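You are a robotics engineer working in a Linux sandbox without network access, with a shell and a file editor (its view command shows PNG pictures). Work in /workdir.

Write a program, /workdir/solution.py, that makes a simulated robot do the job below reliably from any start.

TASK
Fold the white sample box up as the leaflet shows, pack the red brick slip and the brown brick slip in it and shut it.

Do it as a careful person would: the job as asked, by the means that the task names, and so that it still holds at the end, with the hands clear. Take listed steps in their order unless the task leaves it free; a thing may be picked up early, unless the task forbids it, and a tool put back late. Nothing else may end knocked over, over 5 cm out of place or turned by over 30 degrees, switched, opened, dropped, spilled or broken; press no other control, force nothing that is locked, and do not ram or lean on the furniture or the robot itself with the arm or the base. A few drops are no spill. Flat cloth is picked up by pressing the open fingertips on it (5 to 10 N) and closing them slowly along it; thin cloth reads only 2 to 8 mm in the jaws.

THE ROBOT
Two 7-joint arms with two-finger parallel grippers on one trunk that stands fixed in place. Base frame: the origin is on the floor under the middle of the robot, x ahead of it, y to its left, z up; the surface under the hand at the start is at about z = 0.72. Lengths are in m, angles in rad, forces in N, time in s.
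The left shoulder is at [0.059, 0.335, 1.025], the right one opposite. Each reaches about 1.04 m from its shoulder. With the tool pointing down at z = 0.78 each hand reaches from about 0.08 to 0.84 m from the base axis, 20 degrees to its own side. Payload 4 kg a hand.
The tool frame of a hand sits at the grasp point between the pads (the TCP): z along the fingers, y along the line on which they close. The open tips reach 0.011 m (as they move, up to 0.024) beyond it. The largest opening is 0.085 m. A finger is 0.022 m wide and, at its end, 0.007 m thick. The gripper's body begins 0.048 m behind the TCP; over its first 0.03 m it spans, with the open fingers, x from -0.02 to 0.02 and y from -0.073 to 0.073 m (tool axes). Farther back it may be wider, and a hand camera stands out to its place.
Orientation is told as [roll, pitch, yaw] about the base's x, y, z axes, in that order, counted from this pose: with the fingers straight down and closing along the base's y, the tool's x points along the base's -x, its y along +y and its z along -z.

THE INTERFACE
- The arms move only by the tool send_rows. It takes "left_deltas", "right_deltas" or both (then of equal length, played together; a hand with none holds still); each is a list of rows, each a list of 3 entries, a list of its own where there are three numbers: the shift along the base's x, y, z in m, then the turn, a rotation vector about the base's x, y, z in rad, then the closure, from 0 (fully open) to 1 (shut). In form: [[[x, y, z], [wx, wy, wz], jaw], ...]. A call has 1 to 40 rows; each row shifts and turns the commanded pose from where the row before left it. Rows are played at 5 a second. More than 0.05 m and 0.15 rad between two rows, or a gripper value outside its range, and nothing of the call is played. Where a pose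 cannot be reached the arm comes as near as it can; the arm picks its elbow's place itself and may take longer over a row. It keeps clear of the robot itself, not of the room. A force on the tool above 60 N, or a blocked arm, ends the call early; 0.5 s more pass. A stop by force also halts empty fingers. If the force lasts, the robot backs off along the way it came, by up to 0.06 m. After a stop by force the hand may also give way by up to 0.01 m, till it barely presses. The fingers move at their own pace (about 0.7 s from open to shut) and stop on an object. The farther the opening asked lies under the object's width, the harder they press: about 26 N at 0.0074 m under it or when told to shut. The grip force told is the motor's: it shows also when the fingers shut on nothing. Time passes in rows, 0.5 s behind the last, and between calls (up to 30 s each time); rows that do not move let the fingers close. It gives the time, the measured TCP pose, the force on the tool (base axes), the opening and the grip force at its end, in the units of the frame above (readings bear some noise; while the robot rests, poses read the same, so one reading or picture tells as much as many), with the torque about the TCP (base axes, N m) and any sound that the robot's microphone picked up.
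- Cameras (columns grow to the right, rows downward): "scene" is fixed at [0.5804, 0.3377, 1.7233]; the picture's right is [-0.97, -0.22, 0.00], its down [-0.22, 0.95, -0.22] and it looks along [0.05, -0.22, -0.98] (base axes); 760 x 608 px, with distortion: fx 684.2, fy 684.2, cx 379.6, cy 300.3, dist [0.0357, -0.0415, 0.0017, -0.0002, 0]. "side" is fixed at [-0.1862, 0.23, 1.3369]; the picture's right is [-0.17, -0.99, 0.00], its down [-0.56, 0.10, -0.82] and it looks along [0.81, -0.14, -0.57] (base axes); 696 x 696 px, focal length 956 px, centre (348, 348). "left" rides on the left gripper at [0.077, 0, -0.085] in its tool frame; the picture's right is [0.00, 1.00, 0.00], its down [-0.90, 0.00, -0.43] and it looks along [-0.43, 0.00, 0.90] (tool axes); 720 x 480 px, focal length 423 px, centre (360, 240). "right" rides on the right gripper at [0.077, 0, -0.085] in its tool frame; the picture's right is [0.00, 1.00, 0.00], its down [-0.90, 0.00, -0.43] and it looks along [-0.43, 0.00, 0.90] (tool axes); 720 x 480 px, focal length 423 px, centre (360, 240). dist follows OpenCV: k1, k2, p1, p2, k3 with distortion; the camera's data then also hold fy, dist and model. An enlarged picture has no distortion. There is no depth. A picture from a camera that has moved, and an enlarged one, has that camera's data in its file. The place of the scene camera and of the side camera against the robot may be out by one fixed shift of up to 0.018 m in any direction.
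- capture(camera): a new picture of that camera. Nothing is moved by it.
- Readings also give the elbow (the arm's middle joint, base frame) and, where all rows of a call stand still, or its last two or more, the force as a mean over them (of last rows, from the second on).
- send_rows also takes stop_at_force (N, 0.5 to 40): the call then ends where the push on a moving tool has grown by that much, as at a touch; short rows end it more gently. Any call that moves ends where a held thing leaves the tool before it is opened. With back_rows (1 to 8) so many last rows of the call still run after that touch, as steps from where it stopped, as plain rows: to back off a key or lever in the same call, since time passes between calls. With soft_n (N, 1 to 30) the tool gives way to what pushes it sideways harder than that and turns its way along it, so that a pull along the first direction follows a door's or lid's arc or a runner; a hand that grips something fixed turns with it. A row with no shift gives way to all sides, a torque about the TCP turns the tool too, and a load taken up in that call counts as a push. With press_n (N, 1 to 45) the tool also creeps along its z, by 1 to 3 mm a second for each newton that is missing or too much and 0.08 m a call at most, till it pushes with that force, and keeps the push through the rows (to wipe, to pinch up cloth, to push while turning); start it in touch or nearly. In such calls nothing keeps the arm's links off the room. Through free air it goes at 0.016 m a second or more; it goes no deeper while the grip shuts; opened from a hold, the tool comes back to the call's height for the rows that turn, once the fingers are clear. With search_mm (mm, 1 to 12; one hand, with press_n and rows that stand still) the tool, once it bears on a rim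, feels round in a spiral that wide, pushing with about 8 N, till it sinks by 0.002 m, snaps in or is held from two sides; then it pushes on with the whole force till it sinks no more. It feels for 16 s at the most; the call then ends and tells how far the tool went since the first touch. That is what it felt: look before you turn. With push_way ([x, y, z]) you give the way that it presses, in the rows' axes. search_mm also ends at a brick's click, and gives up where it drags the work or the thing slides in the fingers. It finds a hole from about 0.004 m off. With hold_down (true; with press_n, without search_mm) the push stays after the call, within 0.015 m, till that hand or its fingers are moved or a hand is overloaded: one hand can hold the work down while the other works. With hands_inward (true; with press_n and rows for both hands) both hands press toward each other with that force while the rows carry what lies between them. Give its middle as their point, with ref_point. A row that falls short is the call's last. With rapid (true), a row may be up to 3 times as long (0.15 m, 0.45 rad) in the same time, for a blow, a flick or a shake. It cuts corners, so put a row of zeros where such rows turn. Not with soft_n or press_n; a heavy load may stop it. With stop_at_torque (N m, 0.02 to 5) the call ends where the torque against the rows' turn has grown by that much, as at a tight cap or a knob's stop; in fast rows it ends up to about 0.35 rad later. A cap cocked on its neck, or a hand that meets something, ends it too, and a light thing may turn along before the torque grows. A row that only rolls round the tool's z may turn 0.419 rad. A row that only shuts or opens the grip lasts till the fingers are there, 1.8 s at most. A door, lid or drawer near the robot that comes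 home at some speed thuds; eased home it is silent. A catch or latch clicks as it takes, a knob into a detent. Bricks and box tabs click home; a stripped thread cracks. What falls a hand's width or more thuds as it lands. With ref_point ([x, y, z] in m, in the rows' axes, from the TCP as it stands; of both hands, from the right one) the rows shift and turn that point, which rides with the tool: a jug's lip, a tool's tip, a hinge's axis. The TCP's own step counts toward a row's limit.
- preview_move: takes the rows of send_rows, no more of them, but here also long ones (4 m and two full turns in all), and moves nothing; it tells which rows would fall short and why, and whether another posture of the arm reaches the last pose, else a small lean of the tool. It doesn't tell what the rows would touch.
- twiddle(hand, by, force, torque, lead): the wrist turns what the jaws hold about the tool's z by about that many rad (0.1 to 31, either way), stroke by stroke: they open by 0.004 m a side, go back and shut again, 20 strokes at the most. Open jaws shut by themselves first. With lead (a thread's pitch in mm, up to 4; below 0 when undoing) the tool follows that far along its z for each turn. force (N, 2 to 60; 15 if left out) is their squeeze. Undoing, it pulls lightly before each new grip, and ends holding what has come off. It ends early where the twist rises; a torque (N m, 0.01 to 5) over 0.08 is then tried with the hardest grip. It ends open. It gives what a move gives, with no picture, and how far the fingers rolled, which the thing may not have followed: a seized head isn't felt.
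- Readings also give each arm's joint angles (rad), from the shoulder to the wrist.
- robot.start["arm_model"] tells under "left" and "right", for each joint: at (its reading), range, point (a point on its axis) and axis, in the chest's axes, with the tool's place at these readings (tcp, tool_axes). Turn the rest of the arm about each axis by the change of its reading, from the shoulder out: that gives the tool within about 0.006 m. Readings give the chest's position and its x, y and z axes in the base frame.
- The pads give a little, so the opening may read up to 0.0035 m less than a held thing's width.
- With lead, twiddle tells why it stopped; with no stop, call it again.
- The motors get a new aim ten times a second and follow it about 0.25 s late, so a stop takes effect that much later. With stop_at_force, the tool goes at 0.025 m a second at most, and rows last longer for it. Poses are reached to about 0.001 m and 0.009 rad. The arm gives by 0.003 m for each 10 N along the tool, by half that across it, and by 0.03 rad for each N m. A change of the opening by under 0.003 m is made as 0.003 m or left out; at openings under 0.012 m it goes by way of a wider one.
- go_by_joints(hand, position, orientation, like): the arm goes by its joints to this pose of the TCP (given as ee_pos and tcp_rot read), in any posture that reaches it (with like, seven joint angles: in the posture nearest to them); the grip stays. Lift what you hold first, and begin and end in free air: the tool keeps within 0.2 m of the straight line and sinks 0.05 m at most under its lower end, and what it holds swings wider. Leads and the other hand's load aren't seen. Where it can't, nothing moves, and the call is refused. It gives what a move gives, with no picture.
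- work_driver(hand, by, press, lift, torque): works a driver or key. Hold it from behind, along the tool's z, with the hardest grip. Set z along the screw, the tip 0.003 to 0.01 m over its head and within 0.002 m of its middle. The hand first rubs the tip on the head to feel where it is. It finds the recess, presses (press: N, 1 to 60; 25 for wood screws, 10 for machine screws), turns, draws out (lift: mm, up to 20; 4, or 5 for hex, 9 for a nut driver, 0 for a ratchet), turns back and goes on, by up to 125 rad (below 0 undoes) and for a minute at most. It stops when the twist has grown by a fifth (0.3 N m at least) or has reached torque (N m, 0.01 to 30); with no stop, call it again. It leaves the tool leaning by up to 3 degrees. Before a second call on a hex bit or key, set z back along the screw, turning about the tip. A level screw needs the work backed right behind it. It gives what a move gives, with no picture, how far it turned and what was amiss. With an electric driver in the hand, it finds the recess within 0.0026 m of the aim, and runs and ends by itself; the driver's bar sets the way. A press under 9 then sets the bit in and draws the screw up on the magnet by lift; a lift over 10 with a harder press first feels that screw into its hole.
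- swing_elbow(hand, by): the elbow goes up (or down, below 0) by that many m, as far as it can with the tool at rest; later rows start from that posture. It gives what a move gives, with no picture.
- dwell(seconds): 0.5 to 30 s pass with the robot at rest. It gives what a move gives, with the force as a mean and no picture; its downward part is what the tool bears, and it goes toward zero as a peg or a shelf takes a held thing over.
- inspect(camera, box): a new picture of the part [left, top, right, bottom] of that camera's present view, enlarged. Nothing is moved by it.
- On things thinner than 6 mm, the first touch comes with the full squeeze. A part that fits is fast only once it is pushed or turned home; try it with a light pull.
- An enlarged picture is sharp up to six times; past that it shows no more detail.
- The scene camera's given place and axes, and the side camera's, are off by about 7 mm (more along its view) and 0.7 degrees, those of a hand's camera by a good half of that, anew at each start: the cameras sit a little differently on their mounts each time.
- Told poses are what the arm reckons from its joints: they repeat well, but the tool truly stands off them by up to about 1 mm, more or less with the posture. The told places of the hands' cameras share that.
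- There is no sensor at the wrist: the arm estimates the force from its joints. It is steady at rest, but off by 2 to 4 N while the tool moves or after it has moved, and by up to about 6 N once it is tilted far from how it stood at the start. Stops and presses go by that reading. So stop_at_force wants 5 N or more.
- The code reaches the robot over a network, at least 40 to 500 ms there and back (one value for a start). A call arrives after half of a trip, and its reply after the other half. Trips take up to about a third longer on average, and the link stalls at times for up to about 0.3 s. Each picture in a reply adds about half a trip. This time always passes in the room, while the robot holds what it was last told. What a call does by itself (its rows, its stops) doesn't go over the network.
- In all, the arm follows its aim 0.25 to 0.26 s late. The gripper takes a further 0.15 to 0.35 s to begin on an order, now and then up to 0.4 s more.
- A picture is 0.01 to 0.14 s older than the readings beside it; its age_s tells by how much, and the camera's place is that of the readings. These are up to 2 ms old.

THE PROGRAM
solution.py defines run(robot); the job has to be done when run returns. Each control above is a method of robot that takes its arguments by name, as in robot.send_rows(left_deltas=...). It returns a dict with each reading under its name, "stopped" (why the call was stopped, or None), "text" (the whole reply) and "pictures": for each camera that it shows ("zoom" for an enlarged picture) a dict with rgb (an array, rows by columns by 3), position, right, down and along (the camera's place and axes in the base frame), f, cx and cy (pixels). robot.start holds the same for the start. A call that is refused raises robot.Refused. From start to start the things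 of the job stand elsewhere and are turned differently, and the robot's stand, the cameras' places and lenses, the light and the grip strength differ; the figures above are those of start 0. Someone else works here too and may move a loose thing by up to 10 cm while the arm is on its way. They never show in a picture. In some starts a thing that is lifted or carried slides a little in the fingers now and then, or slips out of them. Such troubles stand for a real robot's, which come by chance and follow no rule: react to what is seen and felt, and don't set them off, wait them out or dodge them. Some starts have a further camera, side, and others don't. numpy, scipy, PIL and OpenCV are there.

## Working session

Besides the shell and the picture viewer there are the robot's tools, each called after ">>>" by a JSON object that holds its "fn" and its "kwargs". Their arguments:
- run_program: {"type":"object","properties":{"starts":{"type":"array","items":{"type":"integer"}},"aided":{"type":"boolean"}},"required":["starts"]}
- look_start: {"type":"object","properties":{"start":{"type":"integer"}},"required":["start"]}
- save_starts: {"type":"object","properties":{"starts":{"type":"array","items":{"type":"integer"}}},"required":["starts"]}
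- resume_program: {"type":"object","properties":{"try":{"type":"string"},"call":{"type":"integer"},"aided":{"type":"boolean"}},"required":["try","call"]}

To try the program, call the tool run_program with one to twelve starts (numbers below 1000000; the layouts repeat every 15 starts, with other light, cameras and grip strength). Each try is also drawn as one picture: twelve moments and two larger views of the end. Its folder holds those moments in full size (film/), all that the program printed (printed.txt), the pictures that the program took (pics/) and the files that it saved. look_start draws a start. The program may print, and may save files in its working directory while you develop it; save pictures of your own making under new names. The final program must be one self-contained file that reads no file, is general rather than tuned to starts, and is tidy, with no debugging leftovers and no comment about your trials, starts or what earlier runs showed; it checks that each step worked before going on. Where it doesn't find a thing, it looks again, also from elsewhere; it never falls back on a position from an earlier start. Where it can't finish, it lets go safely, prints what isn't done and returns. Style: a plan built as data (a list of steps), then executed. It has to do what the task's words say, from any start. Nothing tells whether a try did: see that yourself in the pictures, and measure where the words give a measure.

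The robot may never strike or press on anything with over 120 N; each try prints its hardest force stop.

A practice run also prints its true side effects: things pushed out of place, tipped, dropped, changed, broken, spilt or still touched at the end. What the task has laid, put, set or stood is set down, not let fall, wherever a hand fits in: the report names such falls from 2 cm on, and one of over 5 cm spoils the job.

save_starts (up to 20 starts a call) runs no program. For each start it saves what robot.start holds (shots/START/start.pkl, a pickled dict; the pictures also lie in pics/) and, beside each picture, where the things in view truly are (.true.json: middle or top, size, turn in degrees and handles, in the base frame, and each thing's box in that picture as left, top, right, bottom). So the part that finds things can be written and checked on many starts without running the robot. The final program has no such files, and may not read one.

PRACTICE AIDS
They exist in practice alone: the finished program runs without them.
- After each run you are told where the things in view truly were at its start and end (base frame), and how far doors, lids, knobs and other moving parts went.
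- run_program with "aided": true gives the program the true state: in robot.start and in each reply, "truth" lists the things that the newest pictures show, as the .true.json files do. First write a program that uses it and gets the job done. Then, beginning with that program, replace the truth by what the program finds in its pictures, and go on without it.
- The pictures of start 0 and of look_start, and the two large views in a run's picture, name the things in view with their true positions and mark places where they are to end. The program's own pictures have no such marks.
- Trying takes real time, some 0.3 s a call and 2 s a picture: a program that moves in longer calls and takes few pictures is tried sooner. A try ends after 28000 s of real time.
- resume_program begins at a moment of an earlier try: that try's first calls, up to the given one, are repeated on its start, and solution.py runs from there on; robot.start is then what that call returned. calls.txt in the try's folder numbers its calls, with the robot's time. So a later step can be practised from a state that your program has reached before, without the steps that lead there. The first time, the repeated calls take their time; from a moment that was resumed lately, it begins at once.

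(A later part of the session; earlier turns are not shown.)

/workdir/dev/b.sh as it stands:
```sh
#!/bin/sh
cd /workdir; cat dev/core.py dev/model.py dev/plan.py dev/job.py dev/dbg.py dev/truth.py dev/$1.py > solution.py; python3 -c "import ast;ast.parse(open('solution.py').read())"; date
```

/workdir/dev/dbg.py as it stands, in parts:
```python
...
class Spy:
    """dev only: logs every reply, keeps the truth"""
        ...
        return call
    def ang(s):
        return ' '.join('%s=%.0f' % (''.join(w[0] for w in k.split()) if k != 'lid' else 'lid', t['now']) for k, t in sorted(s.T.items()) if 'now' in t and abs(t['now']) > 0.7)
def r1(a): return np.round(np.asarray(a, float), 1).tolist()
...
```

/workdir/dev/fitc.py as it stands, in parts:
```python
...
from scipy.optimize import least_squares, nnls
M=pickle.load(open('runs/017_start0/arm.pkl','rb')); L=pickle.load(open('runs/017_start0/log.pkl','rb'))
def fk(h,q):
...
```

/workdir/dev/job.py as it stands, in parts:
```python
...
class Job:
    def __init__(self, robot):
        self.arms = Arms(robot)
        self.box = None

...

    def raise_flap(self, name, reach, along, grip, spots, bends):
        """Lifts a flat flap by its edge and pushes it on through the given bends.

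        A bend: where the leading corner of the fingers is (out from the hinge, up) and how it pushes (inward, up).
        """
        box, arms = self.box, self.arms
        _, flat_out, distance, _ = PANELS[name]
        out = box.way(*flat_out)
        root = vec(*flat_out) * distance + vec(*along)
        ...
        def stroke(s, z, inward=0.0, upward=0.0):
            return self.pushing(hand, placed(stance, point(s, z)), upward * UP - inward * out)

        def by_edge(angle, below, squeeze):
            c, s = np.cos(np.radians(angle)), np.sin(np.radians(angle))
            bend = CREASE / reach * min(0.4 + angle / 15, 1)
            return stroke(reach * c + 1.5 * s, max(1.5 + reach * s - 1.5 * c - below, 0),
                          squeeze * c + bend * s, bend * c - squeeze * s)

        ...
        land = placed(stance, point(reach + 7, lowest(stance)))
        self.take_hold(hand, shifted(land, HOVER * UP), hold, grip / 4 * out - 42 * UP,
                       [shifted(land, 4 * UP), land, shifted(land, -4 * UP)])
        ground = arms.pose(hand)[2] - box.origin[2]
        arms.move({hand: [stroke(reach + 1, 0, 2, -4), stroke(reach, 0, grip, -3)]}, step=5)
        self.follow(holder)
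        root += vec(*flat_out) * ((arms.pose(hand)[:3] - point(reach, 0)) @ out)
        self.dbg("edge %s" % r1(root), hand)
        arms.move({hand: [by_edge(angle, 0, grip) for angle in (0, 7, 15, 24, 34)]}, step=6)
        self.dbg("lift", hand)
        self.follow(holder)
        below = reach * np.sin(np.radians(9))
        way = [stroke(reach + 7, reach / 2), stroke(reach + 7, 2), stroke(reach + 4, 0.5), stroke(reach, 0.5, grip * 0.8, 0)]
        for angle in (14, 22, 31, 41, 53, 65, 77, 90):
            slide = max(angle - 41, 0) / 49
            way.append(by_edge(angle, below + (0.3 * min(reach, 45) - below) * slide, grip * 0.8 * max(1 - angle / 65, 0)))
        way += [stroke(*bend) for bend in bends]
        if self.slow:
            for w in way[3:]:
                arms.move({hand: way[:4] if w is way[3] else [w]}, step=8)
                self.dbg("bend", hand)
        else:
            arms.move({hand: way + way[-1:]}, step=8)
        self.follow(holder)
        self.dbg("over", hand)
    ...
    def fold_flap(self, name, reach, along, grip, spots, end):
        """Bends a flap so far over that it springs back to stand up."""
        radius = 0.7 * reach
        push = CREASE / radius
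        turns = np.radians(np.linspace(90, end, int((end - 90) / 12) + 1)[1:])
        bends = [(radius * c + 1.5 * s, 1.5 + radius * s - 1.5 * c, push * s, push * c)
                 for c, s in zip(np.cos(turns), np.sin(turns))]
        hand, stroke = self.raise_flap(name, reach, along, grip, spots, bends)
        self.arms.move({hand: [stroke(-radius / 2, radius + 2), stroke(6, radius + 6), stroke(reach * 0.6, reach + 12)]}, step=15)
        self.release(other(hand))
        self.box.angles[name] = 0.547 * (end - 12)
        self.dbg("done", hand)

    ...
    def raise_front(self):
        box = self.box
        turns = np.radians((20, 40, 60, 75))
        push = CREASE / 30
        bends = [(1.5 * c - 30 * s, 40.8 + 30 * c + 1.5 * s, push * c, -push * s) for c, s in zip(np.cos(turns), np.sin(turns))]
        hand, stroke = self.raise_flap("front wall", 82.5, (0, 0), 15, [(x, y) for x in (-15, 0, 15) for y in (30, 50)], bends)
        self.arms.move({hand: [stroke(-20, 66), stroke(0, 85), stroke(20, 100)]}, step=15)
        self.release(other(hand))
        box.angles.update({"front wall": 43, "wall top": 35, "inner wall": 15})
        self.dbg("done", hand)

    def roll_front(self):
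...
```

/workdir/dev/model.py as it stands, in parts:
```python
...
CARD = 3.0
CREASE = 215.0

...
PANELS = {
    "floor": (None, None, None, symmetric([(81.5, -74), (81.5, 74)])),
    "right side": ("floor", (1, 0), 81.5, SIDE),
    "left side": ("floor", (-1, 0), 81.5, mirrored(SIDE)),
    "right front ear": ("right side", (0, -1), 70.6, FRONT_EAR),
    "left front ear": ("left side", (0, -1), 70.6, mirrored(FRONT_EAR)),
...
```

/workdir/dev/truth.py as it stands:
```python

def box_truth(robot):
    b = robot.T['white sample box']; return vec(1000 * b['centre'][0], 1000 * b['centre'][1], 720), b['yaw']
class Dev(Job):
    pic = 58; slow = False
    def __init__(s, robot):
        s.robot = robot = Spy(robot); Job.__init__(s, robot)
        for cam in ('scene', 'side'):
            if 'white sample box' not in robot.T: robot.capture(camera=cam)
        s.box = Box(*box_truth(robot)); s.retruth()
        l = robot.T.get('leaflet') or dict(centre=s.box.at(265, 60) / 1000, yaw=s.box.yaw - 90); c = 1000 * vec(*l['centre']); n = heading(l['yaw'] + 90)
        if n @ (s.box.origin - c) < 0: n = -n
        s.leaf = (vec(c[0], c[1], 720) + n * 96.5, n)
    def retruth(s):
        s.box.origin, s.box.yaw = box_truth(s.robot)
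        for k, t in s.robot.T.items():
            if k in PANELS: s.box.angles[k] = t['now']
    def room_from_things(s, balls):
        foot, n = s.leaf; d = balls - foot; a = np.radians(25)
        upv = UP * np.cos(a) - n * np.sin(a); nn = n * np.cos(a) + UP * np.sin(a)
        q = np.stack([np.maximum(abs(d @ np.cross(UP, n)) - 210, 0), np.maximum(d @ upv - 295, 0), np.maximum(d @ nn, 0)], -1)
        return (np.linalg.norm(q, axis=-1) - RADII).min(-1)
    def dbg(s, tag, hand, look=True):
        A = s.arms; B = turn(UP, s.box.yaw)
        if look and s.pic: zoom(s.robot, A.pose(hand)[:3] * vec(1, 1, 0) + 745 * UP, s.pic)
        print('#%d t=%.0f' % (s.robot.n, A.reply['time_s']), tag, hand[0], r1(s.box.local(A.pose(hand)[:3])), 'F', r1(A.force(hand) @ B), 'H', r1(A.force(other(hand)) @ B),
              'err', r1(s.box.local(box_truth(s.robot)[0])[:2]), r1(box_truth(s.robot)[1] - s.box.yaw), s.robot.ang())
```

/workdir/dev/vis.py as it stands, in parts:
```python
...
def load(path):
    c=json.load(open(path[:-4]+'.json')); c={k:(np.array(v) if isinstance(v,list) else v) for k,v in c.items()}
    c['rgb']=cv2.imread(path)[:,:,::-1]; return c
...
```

>>> {"fn": "run_program", "kwargs": {"starts": [0], "aided": true}}

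```text
start 0: the program ran to its end; ended at 149 s after 94 calls; force stops 0; side effects: samples is still touched; picture: runs/024_start0/film.png
truly, at the start (base frame, m): white sample box middle [0.588, 0.101, 0.721], turned -33.0 degrees; red brick slip middle [0.321, 0.01, 0.73], turned -124.0 degrees; white sample box inside top [0.589, 0.103, 0.723], turned -33.0 degrees; brown brick slip middle [0.49, -0.16, 0.73], turned 125.0 degrees; white sample box inner wall middle [0.512, -0.016, 0.721], turned to 0.0 degrees (shut 90.0, open 0.0); white sample box wall top middle [0.525, 0.003, 0.721], turned to 0.0 degrees (shut 90.0, open 0.0); white sample box right front ear middle [0.621, -0.033, 0.721], turned to 0.0 degrees (shut 90.0, open 0.0); white sample box front wall middle [0.537, 0.022, 0.721], turned to -0.0 degrees (shut 90.0, open 0.0); white sample box left front ear middle [0.452, 0.076, 0.721], turned to 0.0 degrees (shut 90.0, open 0.0); white sample box right side middle [0.673, 0.046, 0.721], turned to 0.0 degrees (shut 90.0, open 0.0); white sample box left back ear middle [0.554, 0.234, 0.721], turned to 0.0 degrees (shut 90.0, open 0.0); white sample box left side middle [0.503, 0.156, 0.721], turned to 0.0 degrees (shut 90.0, open 0.0); white sample box left lid wing middle [0.612, 0.306, 0.721], turned to 0.0 degrees (shut 90.0, open 0.0); white sample box back wall middle [0.639, 0.18, 0.721], turned to -0.0 degrees (shut 90.0, open 0.0); leaflet middle [0.879, -0.05, 0.853], turned -144.0 degrees; white sample box lid middle [0.687, 0.254, 0.721], turned to 0.0 degrees (shut 90.0, open 0.0)
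truly, at the end (base frame, m): white sample box middle [0.588, 0.101, 0.721], turned -33.0 degrees; red brick slip middle [0.321, 0.01, 0.73], turned -124.0 degrees; white sample box inside top [0.589, 0.102, 0.723], turned -33.0 degrees; brown brick slip middle [0.49, -0.16, 0.73], turned 125.0 degrees; white sample box front wall middle [0.536, 0.023, 0.722], turned to 0.0 degrees (shut 90.0, open 0.0); white sample box back wall middle [0.639, 0.179, 0.721], turned to 0.3 degrees (shut 90.0, open 0.0); white sample box wall top middle [0.524, 0.003, 0.722], turned to 4.5 degrees (shut 90.0, open 0.0); white sample box left front ear middle [0.492, 0.08, 0.75], turned to 91.3 degrees (shut 90.0, open 0.0); white sample box right back ear middle [0.687, 0.124, 0.749], turned to 82.5 degrees (shut 90.0, open 0.0); white sample box right front ear middle [0.605, 0.002, 0.75], turned to 85.1 degrees (shut 90.0, open 0.0); white sample box left back ear middle [0.569, 0.201, 0.749], turned to 83.0 degrees (shut 90.0, open 0.0); white sample box inner wall middle [0.511, -0.015, 0.724], turned to 0.6 degrees (shut 90.0, open 0.0); white sample box right side middle [0.663, 0.051, 0.739], turned to 63.1 degrees (shut 90.0, open 0.0); white sample box left side middle [0.512, 0.151, 0.739], turned to 63.5 degrees (shut 90.0, open 0.0); white sample box lid middle [0.688, 0.253, 0.722], turned to -0.1 degrees (shut 90.0, open 0.0); white sample box right lid wing middle [0.766, 0.205, 0.722], turned to -0.0 degrees (shut 90.0, open 0.0)
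truly, parts that move: white sample box inner wall turns from 90 (shut) to 0 (open) degrees: 0 at the start, -1.4 to 2.3 on the way, 0.6 at the end; white sample box wall top turns from 90 (shut) to 0 (open) degrees: 0 at the start, 0 to 6.8 on the way, 4.5 at the end; white sample box right front ear turns from 90 (shut) to 0 (open) degrees: 0 at the start, -4.9 to 163.7 on the way, 85.1 at the end; white sample box front wall turns from 90 (shut) to 0 (open) degrees: -0 at the start, -0.1 to 0.3 on the way, 0 at the end; white sample box left front ear turns from 90 (shut) to 0 (open) degrees: 0 at the start, -5.6 to 166.7 on the way, 91.3 at the end; white sample box right side turns from 90 (shut) to 0 (open) degrees: 0 at the start, 0 to 137.3 on the way, 63.1 at the end; white sample box left back ear turns from 90 (shut) to 0 (open) degrees: 0 at the start, -5.6 to 160.7 on the way, 83 at the end; white sample box left side turns from 90 (shut) to 0 (open) degrees: 0 at the start, 0 to 137.7 on the way, 63.5 at the end
.6, 38.7] err [-0.7, 2.2] 0.0 lbe=83 lfe=91 ls=64 rbe=83 rfe=85 rs=63 wt=4
#62 t=122 bend r [-0.9, -62.0, 64.8] F [-1.0, -0.7, 0.2] H [0.2, 3.8, 38.4] err [-0.7, 2.2] 0.0 lbe=83 lfe=91 ls=64 rbe=83 rfe=85 rs=63 wt=4
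#64 t=123 bend r [-0.7, -57.1, 55.5] F [0.3, -1.9, 1.3] H [0.5, 3.9, 38.2] err [-0.7, 2.2] 0.0 lbe=83 lfe=91 ls=64 rbe=83 rfe=85 rs=63 wt=4
#66 t=124 bend r [-0.6, -55.5, 46.9] F [0.1, -1.2, 2.9] H [0.3, 3.7, 38.4] err [-0.7, 2.2] 0.0 lbe=83 lfe=91 ls=64 rbe=83 rfe=85 rs=63 wt=4
#67 t=124 over r [-0.4, -55.3, 46.9] F [0.1, -1.2, 2.9] H [0.3, 3.7, 38.4] err [-0.6, 2.4] 0.0 lbe=83 lfe=91 ls=64 rbe=83 rfe=85 rs=63 wt=4
#70 t=127 done r [0.4, -103.1, 101.0] F [1.0, 0.7, 1.3] H [0.1, 0.6, -0.5] err [-0.6, 2.5] 0.0 lbe=83 lfe=91 ls=64 rbe=83 rfe=85 rs=63 wt=4
  share right [-0.0, -153.0, 58.0] [0.0, 0.0, -33.0, 42.0] hold [0.0, 50.0, 7.9] [19.1, 11.0, 0.0, 0.0] room 36.4
  travel room 51.6 legs 3
#74 t=136 roll r [-0.6, -108.9, 58.8] F [-0.4, -1.4, 1.4] H [-1.0, -0.1, 33.6] err [-0.1, 2.9] 0.0 lbe=83 lfe=91 ls=64 rbe=83 rfe=85 rs=63 wt=4
#76 t=137 roll r [-1.1, -78.8, 56.2] F [0.9, -0.8, 2.1] H [-1.1, -0.1, 33.7] err [-0.1, 2.9] 0.0 lbe=83 lfe=91 ls=64 rbe=82 rfe=85 rs=63 wt=4
#78 t=138 roll r [-1.5, -70.4, 50.6] F [1.1, -0.5, 3.4] H [-1.1, 0.0, 33.7] err [-0.1, 2.9] 0.0 lbe=83 lfe=91 ls=64 rbe=82 rfe=85 rs=63 wt=4
#80 t=139 roll r [-1.5, -66.3, 36.2] F [-1.1, 0.8, 2.6] H [-1.2, 0.0, 33.8] err [-0.1, 2.9] 0.0 lbe=83 lfe=91 ls=64 rbe=82 rfe=85 rs=63 wt=4
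#82 t=140 roll r [-0.5, -68.2, 28.6] F [0.6, 1.7, 2.2] H [-1.0, 0.1, 33.7] err [-0.1, 2.9] 0.0 lbe=83 lfe=91 ls=64 rbe=82 rfe=85 rs=63 wt=4
#84 t=141 roll r [-0.7, -71.2, 22.4] F [-0.1, 1.8, 3.0] H [-1.2, 0.2, 33.5] err [-0.1, 2.9] 0.0 lbe=83 lfe=91 ls=64 rbe=82 rfe=85 rs=63 wt=4
#86 t=142 roll r [-0.3, -75.0, 18.0] F [-0.1, 0.7, 1.5] H [-1.2, 0.2, 33.8] err [-0.1, 2.9] 0.0 lbe=83 lfe=91 ls=64 rbe=82 rfe=85 rs=63 wt=4
#88 t=143 squeeze 30.4 r [-0.1, -70.8, 21.2] F [0.8, -0.5, 1.2] H [-1.1, 0.1, 33.6] err [-0.1, 2.9] 0.0 lbe=83 lfe=91 ls=64 rbe=82 rfe=85 rs=63 wt=4
#90 t=145 squeeze 19.6 r [-0.2, -71.2, 19.9] F [0.6, 0.5, 1.8] H [-0.9, 0.1, 33.7] err [-0.1, 2.9] 0.0 lbe=83 lfe=91 ls=64 rbe=82 rfe=85 rs=63 wt=4
#92 t=147 squeeze 11.7 r [-0.2, -70.9, 20.2] F [0.8, 0.5, 1.0] H [-1.1, -0.1, 33.6] err [-0.1, 2.9] 0.0 lbe=83 lfe=91 ls=64 rbe=82 rfe=85 rs=63 wt=4
#94 t=149 squeeze 0.0 r [-0.2, -70.9, 19.9] F [0.8, 0.5, 1.2] H [-1.0, -0.1, 33.6] err [-0.1, 2.9] 0.0 lbe=83 lfe=91 ls=64 rbe=82 rfe=85 rs=63 wt=4
```

```bash
cd /workdir; grep -n "" runs/024_start0/printed.txt | sed -n '1,48p' | cut -c1-150 | grep -v travel | sed 's/lbe=83 lfe=91 ls=64 rbe=83 rfe=85 rs=63//' | tail -32
```

```text
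12:#14 t=45 done r [117.5, 0.1, 54.1] F [-0.5, -0.8, -0.2] H [0.1, 0.3, -0.3] err [-0.4, 1.7] 0.0 lfe=-1 ls=70 rbe=-1 rfe=-1 rs=70
13:  share left [123.6, 84.2, 11.0] [0.0, 16.0, 57.0, 0.0] hold [-25.0, -20.0, 4.5] [-6.0, -10.4, 150.0, 0.0] room 40.6
15:#17 t=54 over l [68.8, 47.2, 16.8] F [-1.6, 0.3, 0.2] H [1.1, 2.6, 22.0] err [-1.4, 1.2] 0.0 lfe=-1 ls=70 rbe=160 rfe=-1 rs=64
16:#19 t=57 done l [54.9, 26.3, 52.2] F [-0.3, 0.1, 0.0] H [1.1, 0.7, -1.0] err [-1.4, 1.2] 0.0 lfe=-1 ls=70 rbe=83 rfe=-1 rs=64
17:  share right [116.9, -86.5, 11.0] [0.0, 0.0, 147.0, 0.0] hold [-25.0, 20.0, 7.9] [0.0, 22.0, 120.0, 0.0] room 39.8
19:#22 t=66 over r [67.5, -52.6, 12.5] F [-0.2, -0.2, -0.7] H [1.4, -0.5, 19.0] err [-0.7, 1.9] 0.0 lfe=-1 ls=70 rbe=83 rfe=164 rs=64
20:#24 t=68 done r [54.2, -30.3, 47.7] F [1.6, -0.2, 0.6] H [-1.0, 0.3, -1.8] err [-0.7, 2.0] 0.0 lfe=-1 ls=70 rbe=83 rfe=85 rs=63
21:  share right [-123.6, -84.2, 11.0] [0.0, 0.0, 147.0, 0.0] hold [25.0, 20.0, 7.1] [11.0, 19.1, 60.0, 0.0] room 36.5
23:#27 t=77 over r [-68.1, -51.5, 10.9] F [0.7, 0.4, 0.4] H [0.7, 1.2, 22.0] err [-1.7, 1.4] 0.0 lfe=167 ls=65 rbe=83 rfe=85 rs=63
24:#29 t=81 done r [-54.0, -29.2, 46.8] F [1.1, 0.1, 0.1] H [-1.2, 0.3, -0.2] err [-1.7, 1.4] 0.0 lfe=91 ls=63 rbe=83 rfe=85 rs=63
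25:  share left [-116.9, 86.5, 11.0] [0.0, 0.0, 57.0, 0.0] hold [25.0, -20.0, 7.9] [-0.0, -22.0, 60.0, 0.0] room 39.1
27:#32 t=90 over l [-65.3, 52.1, 10.4] F [0.4, 0.7, -0.5] H [1.8, 1.3, 24.2] err [-1.3, 1.8] 0.0 lbe=161 lfe=91 ls=64 rbe=83 rfe=85 rs=63
28:#34 t=93 done l [-51.3, 30.4, 46.1] F [-1.0, -0.3, -0.7] H [0.3, -0.9, -0.2] err [-1.3, 1.8] 0.0 
29:  share right [-0.0, -175.5, 2.0] [2.0, -2.5, -123.0, 0.0] hold [0.0, 50.0, 7.9] [11.0, 19.1, 30.0, 0.0] room 37.2
31:#38 t=104 edge [0.0, -71.9] r [-1.0, -165.4, 1.4] F [0.1, -12.7, -0.4] H [0.5, 3.7, 38.3] err [-0.6, 2.5] 0.0 lbe=83 lfe=91 ls=64 rbe=83 rfe=85 rs=
32:#40 t=107 lift r [-1.1, -143.3, 48.6] F [0.4, -0.4, -0.1] H [0.5, 3.8, 38.4] err [-0.6, 2.5] 0.0 iw=-1  wt=2
33:#42 t=110 bend r [-0.2, -165.3, 3.0] F [1.4, -12.2, 0.4] H [0.4, 4.0, 38.3] err [-0.7, 2.2] 0.0 iw=-1  wt=2
34:#44 t=110 bend r [-0.2, -164.7, 9.3] F [1.1, -12.0, 0.2] H [0.5, 4.2, 38.2] err [-0.7, 2.2] 0.0 iw=2  wt=7
35:#46 t=112 bend r [-0.6, -154.1, 21.0] F [-1.3, -2.2, 0.6] H [0.4, 3.8, 38.7] err [-0.7, 2.2] 0.0  wt=4
36:#48 t=113 bend r [-0.4, -149.9, 32.9] F [0.1, -0.7, -0.3] H [0.3, 3.9, 38.4] err [-0.7, 2.2] 0.0  wt=4
37:#50 t=115 bend r [0.2, -143.1, 43.7] F [-0.6, -1.1, -0.3] H [0.3, 3.9, 38.5] err [-0.7, 2.2] 0.0  wt=4
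38:#52 t=116 bend r [-0.1, -130.8, 56.2] F [0.3, 0.8, -0.3] H [0.3, 3.8, 38.8] err [-0.7, 2.2] 0.0  wt=4
39:#54 t=117 bend r [0.4, -117.0, 65.6] F [-0.0, -1.1, 0.5] H [0.3, 3.8, 38.4] err [-0.7, 2.2] 0.0  wt=4
40:#56 t=118 bend r [-0.2, -101.3, 69.7] F [-0.9, 0.3, 0.2] H [0.2, 3.7, 38.6] err [-0.7, 2.2] 0.0  wt=4
41:#58 t=120 bend r [-0.0, -82.4, 72.2] F [-0.7, -1.5, -0.5] H [0.3, 3.6, 38.6] err [-0.7, 2.2] 0.0  wt=4
42:#60 t=121 bend r [-0.4, -70.2, 70.9] F [-1.9, -0.6, 0.2] H [0.3, 3.6, 38.7] err [-0.7, 2.2] 0.0  wt=4
43:#62 t=122 bend r [-0.9, -62.0, 64.8] F [-1.0, -0.7, 0.2] H [0.2, 3.8, 38.4] err [-0.7, 2.2] 0.0  wt=4
44:#64 t=123 bend r [-0.7, -57.1, 55.5] F [0.3, -1.9, 1.3] H [0.5, 3.9, 38.2] err [-0.7, 2.2] 0.0  wt=4
45:#66 t=124 bend r [-0.6, -55.5, 46.9] F [0.1, -1.2, 2.9] H [0.3, 3.7, 38.4] err [-0.7, 2.2] 0.0  wt=4
46:#67 t=124 over r [-0.4, -55.3, 46.9] F [0.1, -1.2, 2.9] H [0.3, 3.7, 38.4] err [-0.6, 2.4] 0.0  wt=4
47:#70 t=127 done r [0.4, -103.1, 101.0] F [1.0, 0.7, 1.3] H [0.1, 0.6, -0.5] err [-0.6, 2.5] 0.0  wt=4
48:  share right [-0.0, -153.0, 58.0] [0.0, 0.0, -33.0, 42.0] hold [0.0, 50.0, 7.9] [19.1, 11.0, 0.0, 0.0] room 36.4
```

```bash
cd /workdir; python3 - <<'E'
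import pickle
M=pickle.load(open('runs/017_start0/arm.pkl','rb'))
s=open('dev/truth.py').read()
s=s.replace("""        s.robot = robot = Spy(robot); Job.__init__(s, robot)
""","""        s.robot = robot = Spy(robot)
        if 'arm_model' not in robot.start: robot.start = {**robot.start, 'arm_model': ARM}
        Job.__init__(s, robot)
""").replace("def box_truth","ARM = %r\ndef box_truth"%({h:{k:M[h][k] for k in ('at','point','axis','tcp')} for h in ('left','right')},))
s=s.replace("""    def dbg(s, tag, hand, look=True):""","""    def dbg(s, tag, hand, look=True):
        if s.quiet: return""").replace("slow = False","slow = False; quiet = False; only = None")
s=s.replace("s.robot.ang())","s.robot.ang(s.only))")
open('dev/truth.py','w').write(s)
s=open('dev/dbg.py').read()
s=s.replace("def ang(s):","def ang(s, only=None):").replace("and abs(t['now']) > 0.7)","and abs(t['now']) > 0.7 and (only is None or any(o in k for o in only)))")
open('dev/dbg.py','w').write(s)
s=open('dev/job.py').read()
s=s.replace("def raise_flap(self, name, reach, along, grip, spots, bends):","def raise_flap(self, name, reach, first, along, grip, spots, bends):")
s=s.replace("self.raise_flap(name, reach, along,","self.raise_flap(name, reach, reach, along,").replace('"front wall", 82.5, (0, 0), 15,','"front wall", 82.5, 43.2, (0, 0), 19,')
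s=s.replace("""        def by_edge(angle, below, squeeze):
            c, s = np.cos(np.radians(angle)), np.sin(np.radians(angle))
            bend = CREASE / reach * min(0.4 + angle / 15, 1)
            return stroke(reach * c + 1.5 * s, max(1.5 + reach * s - 1.5 * c - below, 0),
""","""        def by_edge(radius, angle, below, squeeze):
            c, s = np.cos(np.radians(angle)), np.sin(np.radians(angle))
            bend = CREASE / radius * min(angle / 18, 1)
            return stroke(reach + radius * (c - 1) + 1.5 * s, max(1.5 + radius * s - 1.5 * c - below, 0),
""")
s=s.replace("[by_edge(angle, 0, grip) for angle in (0, 7, 15, 24, 34)]","[by_edge(first, angle, 0, grip) for angle in (7, 15, 24, 34)]")
a=s.index("        below = reach * np.sin"); b=s.index("        way += [stroke(*bend)")
s=s[:a]+"""        below, squeeze = first * np.sin(np.radians(10)), grip * 0.85 * first / reach
        way = [stroke(reach + 7, first / 2), stroke(reach + 7, 2), stroke(reach + 3, 0, 0, -2), stroke(reach, 0, squeeze, -2)]
        for angle in (14, 22, 31, 41, 53, 65, 77, 90):
            slide = max(angle - 41, 0) / 49
            way.append(by_edge(reach, angle, below + (0.3 * min(reach, 55) - below) * slide, squeeze * max(1 - angle / 75, 0)))
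"""+s[b:]
s=s.replace("CREASE = 215.0","CREASE = 250.0")
open('dev/job.py','w').write(s)
s=open('dev/model.py').read().replace("CREASE = 215.0","CREASE = 250.0"); open('dev/model.py','w').write(s)
E
cat > dev/e4.py <<'E'
def run(robot):
    J = Dev(robot); J.pic = 70; J.slow = True; J.only = ('front', 'side', 'wall top', 'inner')
    J.box.angles.update({k: 64 if 'side' in k else 85 for k in PANELS if 'side' in k or 'ear' in k})
    J.raise_front()
    J.roll_front()
E
dev/b.sh e4; sed -n 33,36p runs/024_start0/calls.txt
```

```text
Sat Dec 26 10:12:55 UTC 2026
33 91.8 s send_rows
34 93.0 s send_rows
35 100.5 s send_rows
36 102.2 s send_rows
```

>>> {"fn": "resume_program", "kwargs": {"try": "024_start0", "call": 34, "aided": true}}

```text
start 0: the program ran to its end; ended at 163 s after 61 calls; force stops 0; side effects: samples is still touched; samples inner is still touched; picture: runs/025_start0/film.png
truly, at the start (base frame, m): white sample box middle [0.588, 0.101, 0.721], turned -33.0 degrees; red brick slip middle [0.321, 0.01, 0.73], turned -124.0 degrees; white sample box inside top [0.589, 0.103, 0.723], turned -33.0 degrees; brown brick slip middle [0.49, -0.16, 0.73], turned 125.0 degrees; white sample box inner wall middle [0.512, -0.016, 0.721], turned to 0.0 degrees (shut 90.0, open 0.0); white sample box wall top middle [0.525, 0.003, 0.721], turned to 0.0 degrees (shut 90.0, open 0.0); white sample box right front ear middle [0.621, -0.033, 0.721], turned to 0.0 degrees (shut 90.0, open 0.0); white sample box front wall middle [0.537, 0.022, 0.721], turned to -0.0 degrees (shut 90.0, open 0.0); white sample box left front ear middle [0.452, 0.076, 0.721], turned to 0.0 degrees (shut 90.0, open 0.0); white sample box right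 side middle [0.673, 0.046, 0.721], turned to 0.0 degrees (shut 90.0, open 0.0); white sample box left back ear middle [0.554, 0.234, 0.721], turned to 0.0 degrees (shut 90.0, open 0.0); white sample box left side middle [0.503, 0.156, 0.721], turned to 0.0 degrees (shut 90.0, open 0.0); white sample box left lid wing middle [0.612, 0.306, 0.721], turned to 0.0 degrees (shut 90.0, open 0.0); white sample box back wall middle [0.639, 0.18, 0.721], turned to -0.0 degrees (shut 90.0, open 0.0); leaflet middle [0.879, -0.05, 0.853], turned -144.0 degrees; white sample box lid middle [0.687, 0.254, 0.721], turned to 0.0 degrees (shut 90.0, open 0.0)
truly, at the end (base frame, m): white sample box middle [0.587, 0.101, 0.721], turned -33.0 degrees; red brick slip middle [0.321, 0.01, 0.73], turned -124.0 degrees; white sample box inside top [0.588, 0.103, 0.723], turned -33.0 degrees; brown brick slip middle [0.49, -0.16, 0.73], turned 125.0 degrees; white sample box wall top middle [0.551, 0.045, 0.763], turned to 39.4 degrees (shut 90.0, open 0.0); white sample box inner wall middle [0.561, 0.061, 0.774], turned to 15.6 degrees (shut 90.0, open 0.0); white sample box front wall middle [0.548, 0.041, 0.741], turned to 96.3 degrees (shut 90.0, open 0.0); white sample box back wall middle [0.639, 0.18, 0.721], turned to 0.3 degrees (shut 90.0, open 0.0); white sample box right back ear middle [0.689, 0.123, 0.75], turned to 82.5 degrees (shut 90.0, open 0.0); white sample box left front ear middle [0.493, 0.093, 0.749], turned to 118.6 degrees (shut 90.0, open 0.0); white sample box left back ear middle [0.567, 0.203, 0.75], turned to 82.9 degrees (shut 90.0, open 0.0); white sample box right front ear middle [0.617, 0.011, 0.749], turned to 118.6 degrees (shut 90.0, open 0.0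); white sample box right side middle [0.664, 0.051, 0.738], turned to 57.6 degrees (shut 90.0, open 0.0); white sample box left side middle [0.511, 0.152, 0.738], turned to 57.6 degrees (shut 90.0, open 0.0); white sample box lid middle [0.688, 0.254, 0.722], turned to -0.1 degrees (shut 90.0, open 0.0); white sample box right lid wing middle [0.765, 0.206, 0.722], turned to -0.0 degrees (shut 90.0, open 0.0)
truly, parts that move: white sample box inner wall turns from 90 (shut) to 0 (open) degrees: 0 at the start, 0 to 20.4 on the way, 15.6 at the end; white sample box wall top turns from 90 (shut) to 0 (open) degrees: 0 at the start, 0 to 39.4 on the way, 39.4 at the end; white sample box right front ear turns from 90 (shut) to 0 (open) degrees: 0 at the start, -4.9 to 163.7 on the way, 118.6 at the end; white sample box front wall turns from 90 (shut) to 0 (open) degrees: -0 at the start, -0.1 to 112.2 on the way, 96.3 at the end; white sample box left front ear turns from 90 (shut) to 0 (open) degrees: 0 at the start, -5.6 to 166.7 on the way, 118.6 at the end; white sample box right side turns from 90 (shut) to 0 (open) degrees: 0 at the start, 0 to 137.3 on the way, 57.6 at the end; white sample box left back ear turns from 90 (shut) to 0 (open) degrees: 0 at the start, -5.6 to 160.7 on the way, 82.9 at the end; white sample box left side turns from 90 (shut) to 0 (open) degrees: 0 at the start, 0 to 137.7 on the way, 57.6 at the end
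-0.4, 0.6] 0.0 fw=93 iw=10 lfe=97 ls=64 rfe=97 rs=63 wt=10
#29 t=120 bend r [-0.8, -63.8, 66.9] F [0.3, -4.0, 3.4] H [1.5, 5.8, 38.0] err [-0.4, 0.6] 0.0 fw=99 iw=12 lfe=113 ls=63 rfe=112 rs=63 wt=13
#31 t=121 bend r [-1.0, -57.6, 58.9] F [-0.9, -1.8, 6.0] H [1.3, 5.9, 38.0] err [-0.4, 0.6] 0.0 fw=106 iw=16 lfe=136 ls=62 rfe=135 rs=62 wt=16
#33 t=122 bend r [-1.3, -55.1, 53.6] F [-1.4, -1.6, 8.2] H [1.5, 5.8, 38.1] err [-0.4, 0.6] 0.0 fw=110 iw=16 lfe=150 ls=62 rfe=149 rs=61 wt=20
#34 t=122 over r [-1.1, -54.9, 53.6] F [-1.4, -1.6, 8.2] H [1.5, 5.8, 38.1] err [-0.1, 0.8] 0.0 fw=110 iw=16 lfe=150 ls=61 rfe=149 rs=61 wt=20
#37 t=126 done r [0.5, -105.1, 100.2] F [-0.7, 0.1, 1.8] H [-0.4, 0.7, -0.8] err [-0.1, 0.8] 0.0 fw=57 iw=6 lfe=91 ls=60 rfe=85 rs=60 wt=6
  share right [-0.0, -153.0, 58.0] [0.0, 0.0, -33.0, 42.0] hold [0.0, 50.0, 7.9] [19.1, 11.0, 0.0, 0.0] room 36.4
  travel room 51.3 legs 3
#41 t=134 roll r [-0.7, -110.0, 58.8] F [0.3, -2.8, 2.3] H [-0.0, 0.8, 31.5] err [0.5, 0.3] 0.0 fw=85 iw=7 lfe=91 ls=60 rfe=87 rs=60 wt=7
#43 t=136 roll r [-1.5, -79.9, 56.5] F [-0.2, -4.9, 2.4] H [-0.1, 0.8, 31.6] err [0.5, 0.3] 0.0 fw=104 iw=10 lfe=124 ls=59 rfe=124 rs=59 wt=13
#45 t=137 roll r [-1.6, -70.3, 52.3] F [1.3, -3.2, 4.5] H [-0.2, 0.7, 31.5] err [0.5, 0.3] 0.0 fw=109 iw=12 lfe=141 ls=59 rfe=140 rs=59 wt=15
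#47 t=138 roll r [-1.5, -62.8, 43.2] F [1.4, 0.6, 11.1] H [-0.1, 0.7, 31.3] err [0.5, 0.3] 0.0 fw=112 iw=18 lfe=149 ls=58 rfe=148 rs=58 wt=26
#49 t=140 roll r [-1.1, -65.8, 33.0] F [-0.6, 1.1, 7.7] H [0.0, 0.9, 31.4] err [0.5, 0.3] 0.0 fw=112 iw=11 lfe=149 ls=57 rfe=148 rs=57 wt=22
#51 t=140 roll r [-1.3, -66.3, 29.3] F [-0.0, 3.0, 10.4] H [0.1, 0.8, 31.3] err [0.5, 0.3] 0.0 fw=112 iw=11 lfe=149 ls=57 rfe=148 rs=57 wt=22
#53 t=142 roll r [-1.0, -68.8, 26.9] F [-0.4, 5.4, 12.0] H [-0.2, 1.0, 31.6] err [0.5, 0.3] 0.0 fw=104 iw=18 lfe=126 ls=56 rfe=126 rs=56 wt=32
#55 t=144 squeeze 36.7 r [-1.3, -64.9, 30.0] F [0.3, 3.2, 11.7] H [0.0, 0.7, 31.2] err [0.5, 0.3] 0.0 fw=102 iw=16 lfe=123 ls=57 rfe=123 rs=57 wt=32
#57 t=150 squeeze 29.3 r [-1.0, -64.7, 30.2] F [-0.5, 2.6, 14.4] H [0.2, 0.6, 31.4] err [1.1, -0.6] 0.0 fw=97 iw=17 lfe=118 ls=58 rfe=118 rs=58 wt=38
#59 t=156 squeeze 29.3 r [-1.0, -64.9, 29.9] F [-0.4, 2.4, 14.3] H [-0.1, 0.7, 31.3] err [1.1, -0.6] 0.0 fw=96 iw=16 lfe=118 ls=58 rfe=118 rs=58 wt=39
#61 t=163 squeeze 29.3 r [-1.0, -65.0, 30.0] F [-0.4, 2.3, 14.2] H [-0.1, 0.5, 31.4] err [0.3, -1.1] 0.0 fw=96 iw=16 lfe=119 ls=58 rfe=119 rs=58 wt=39
```

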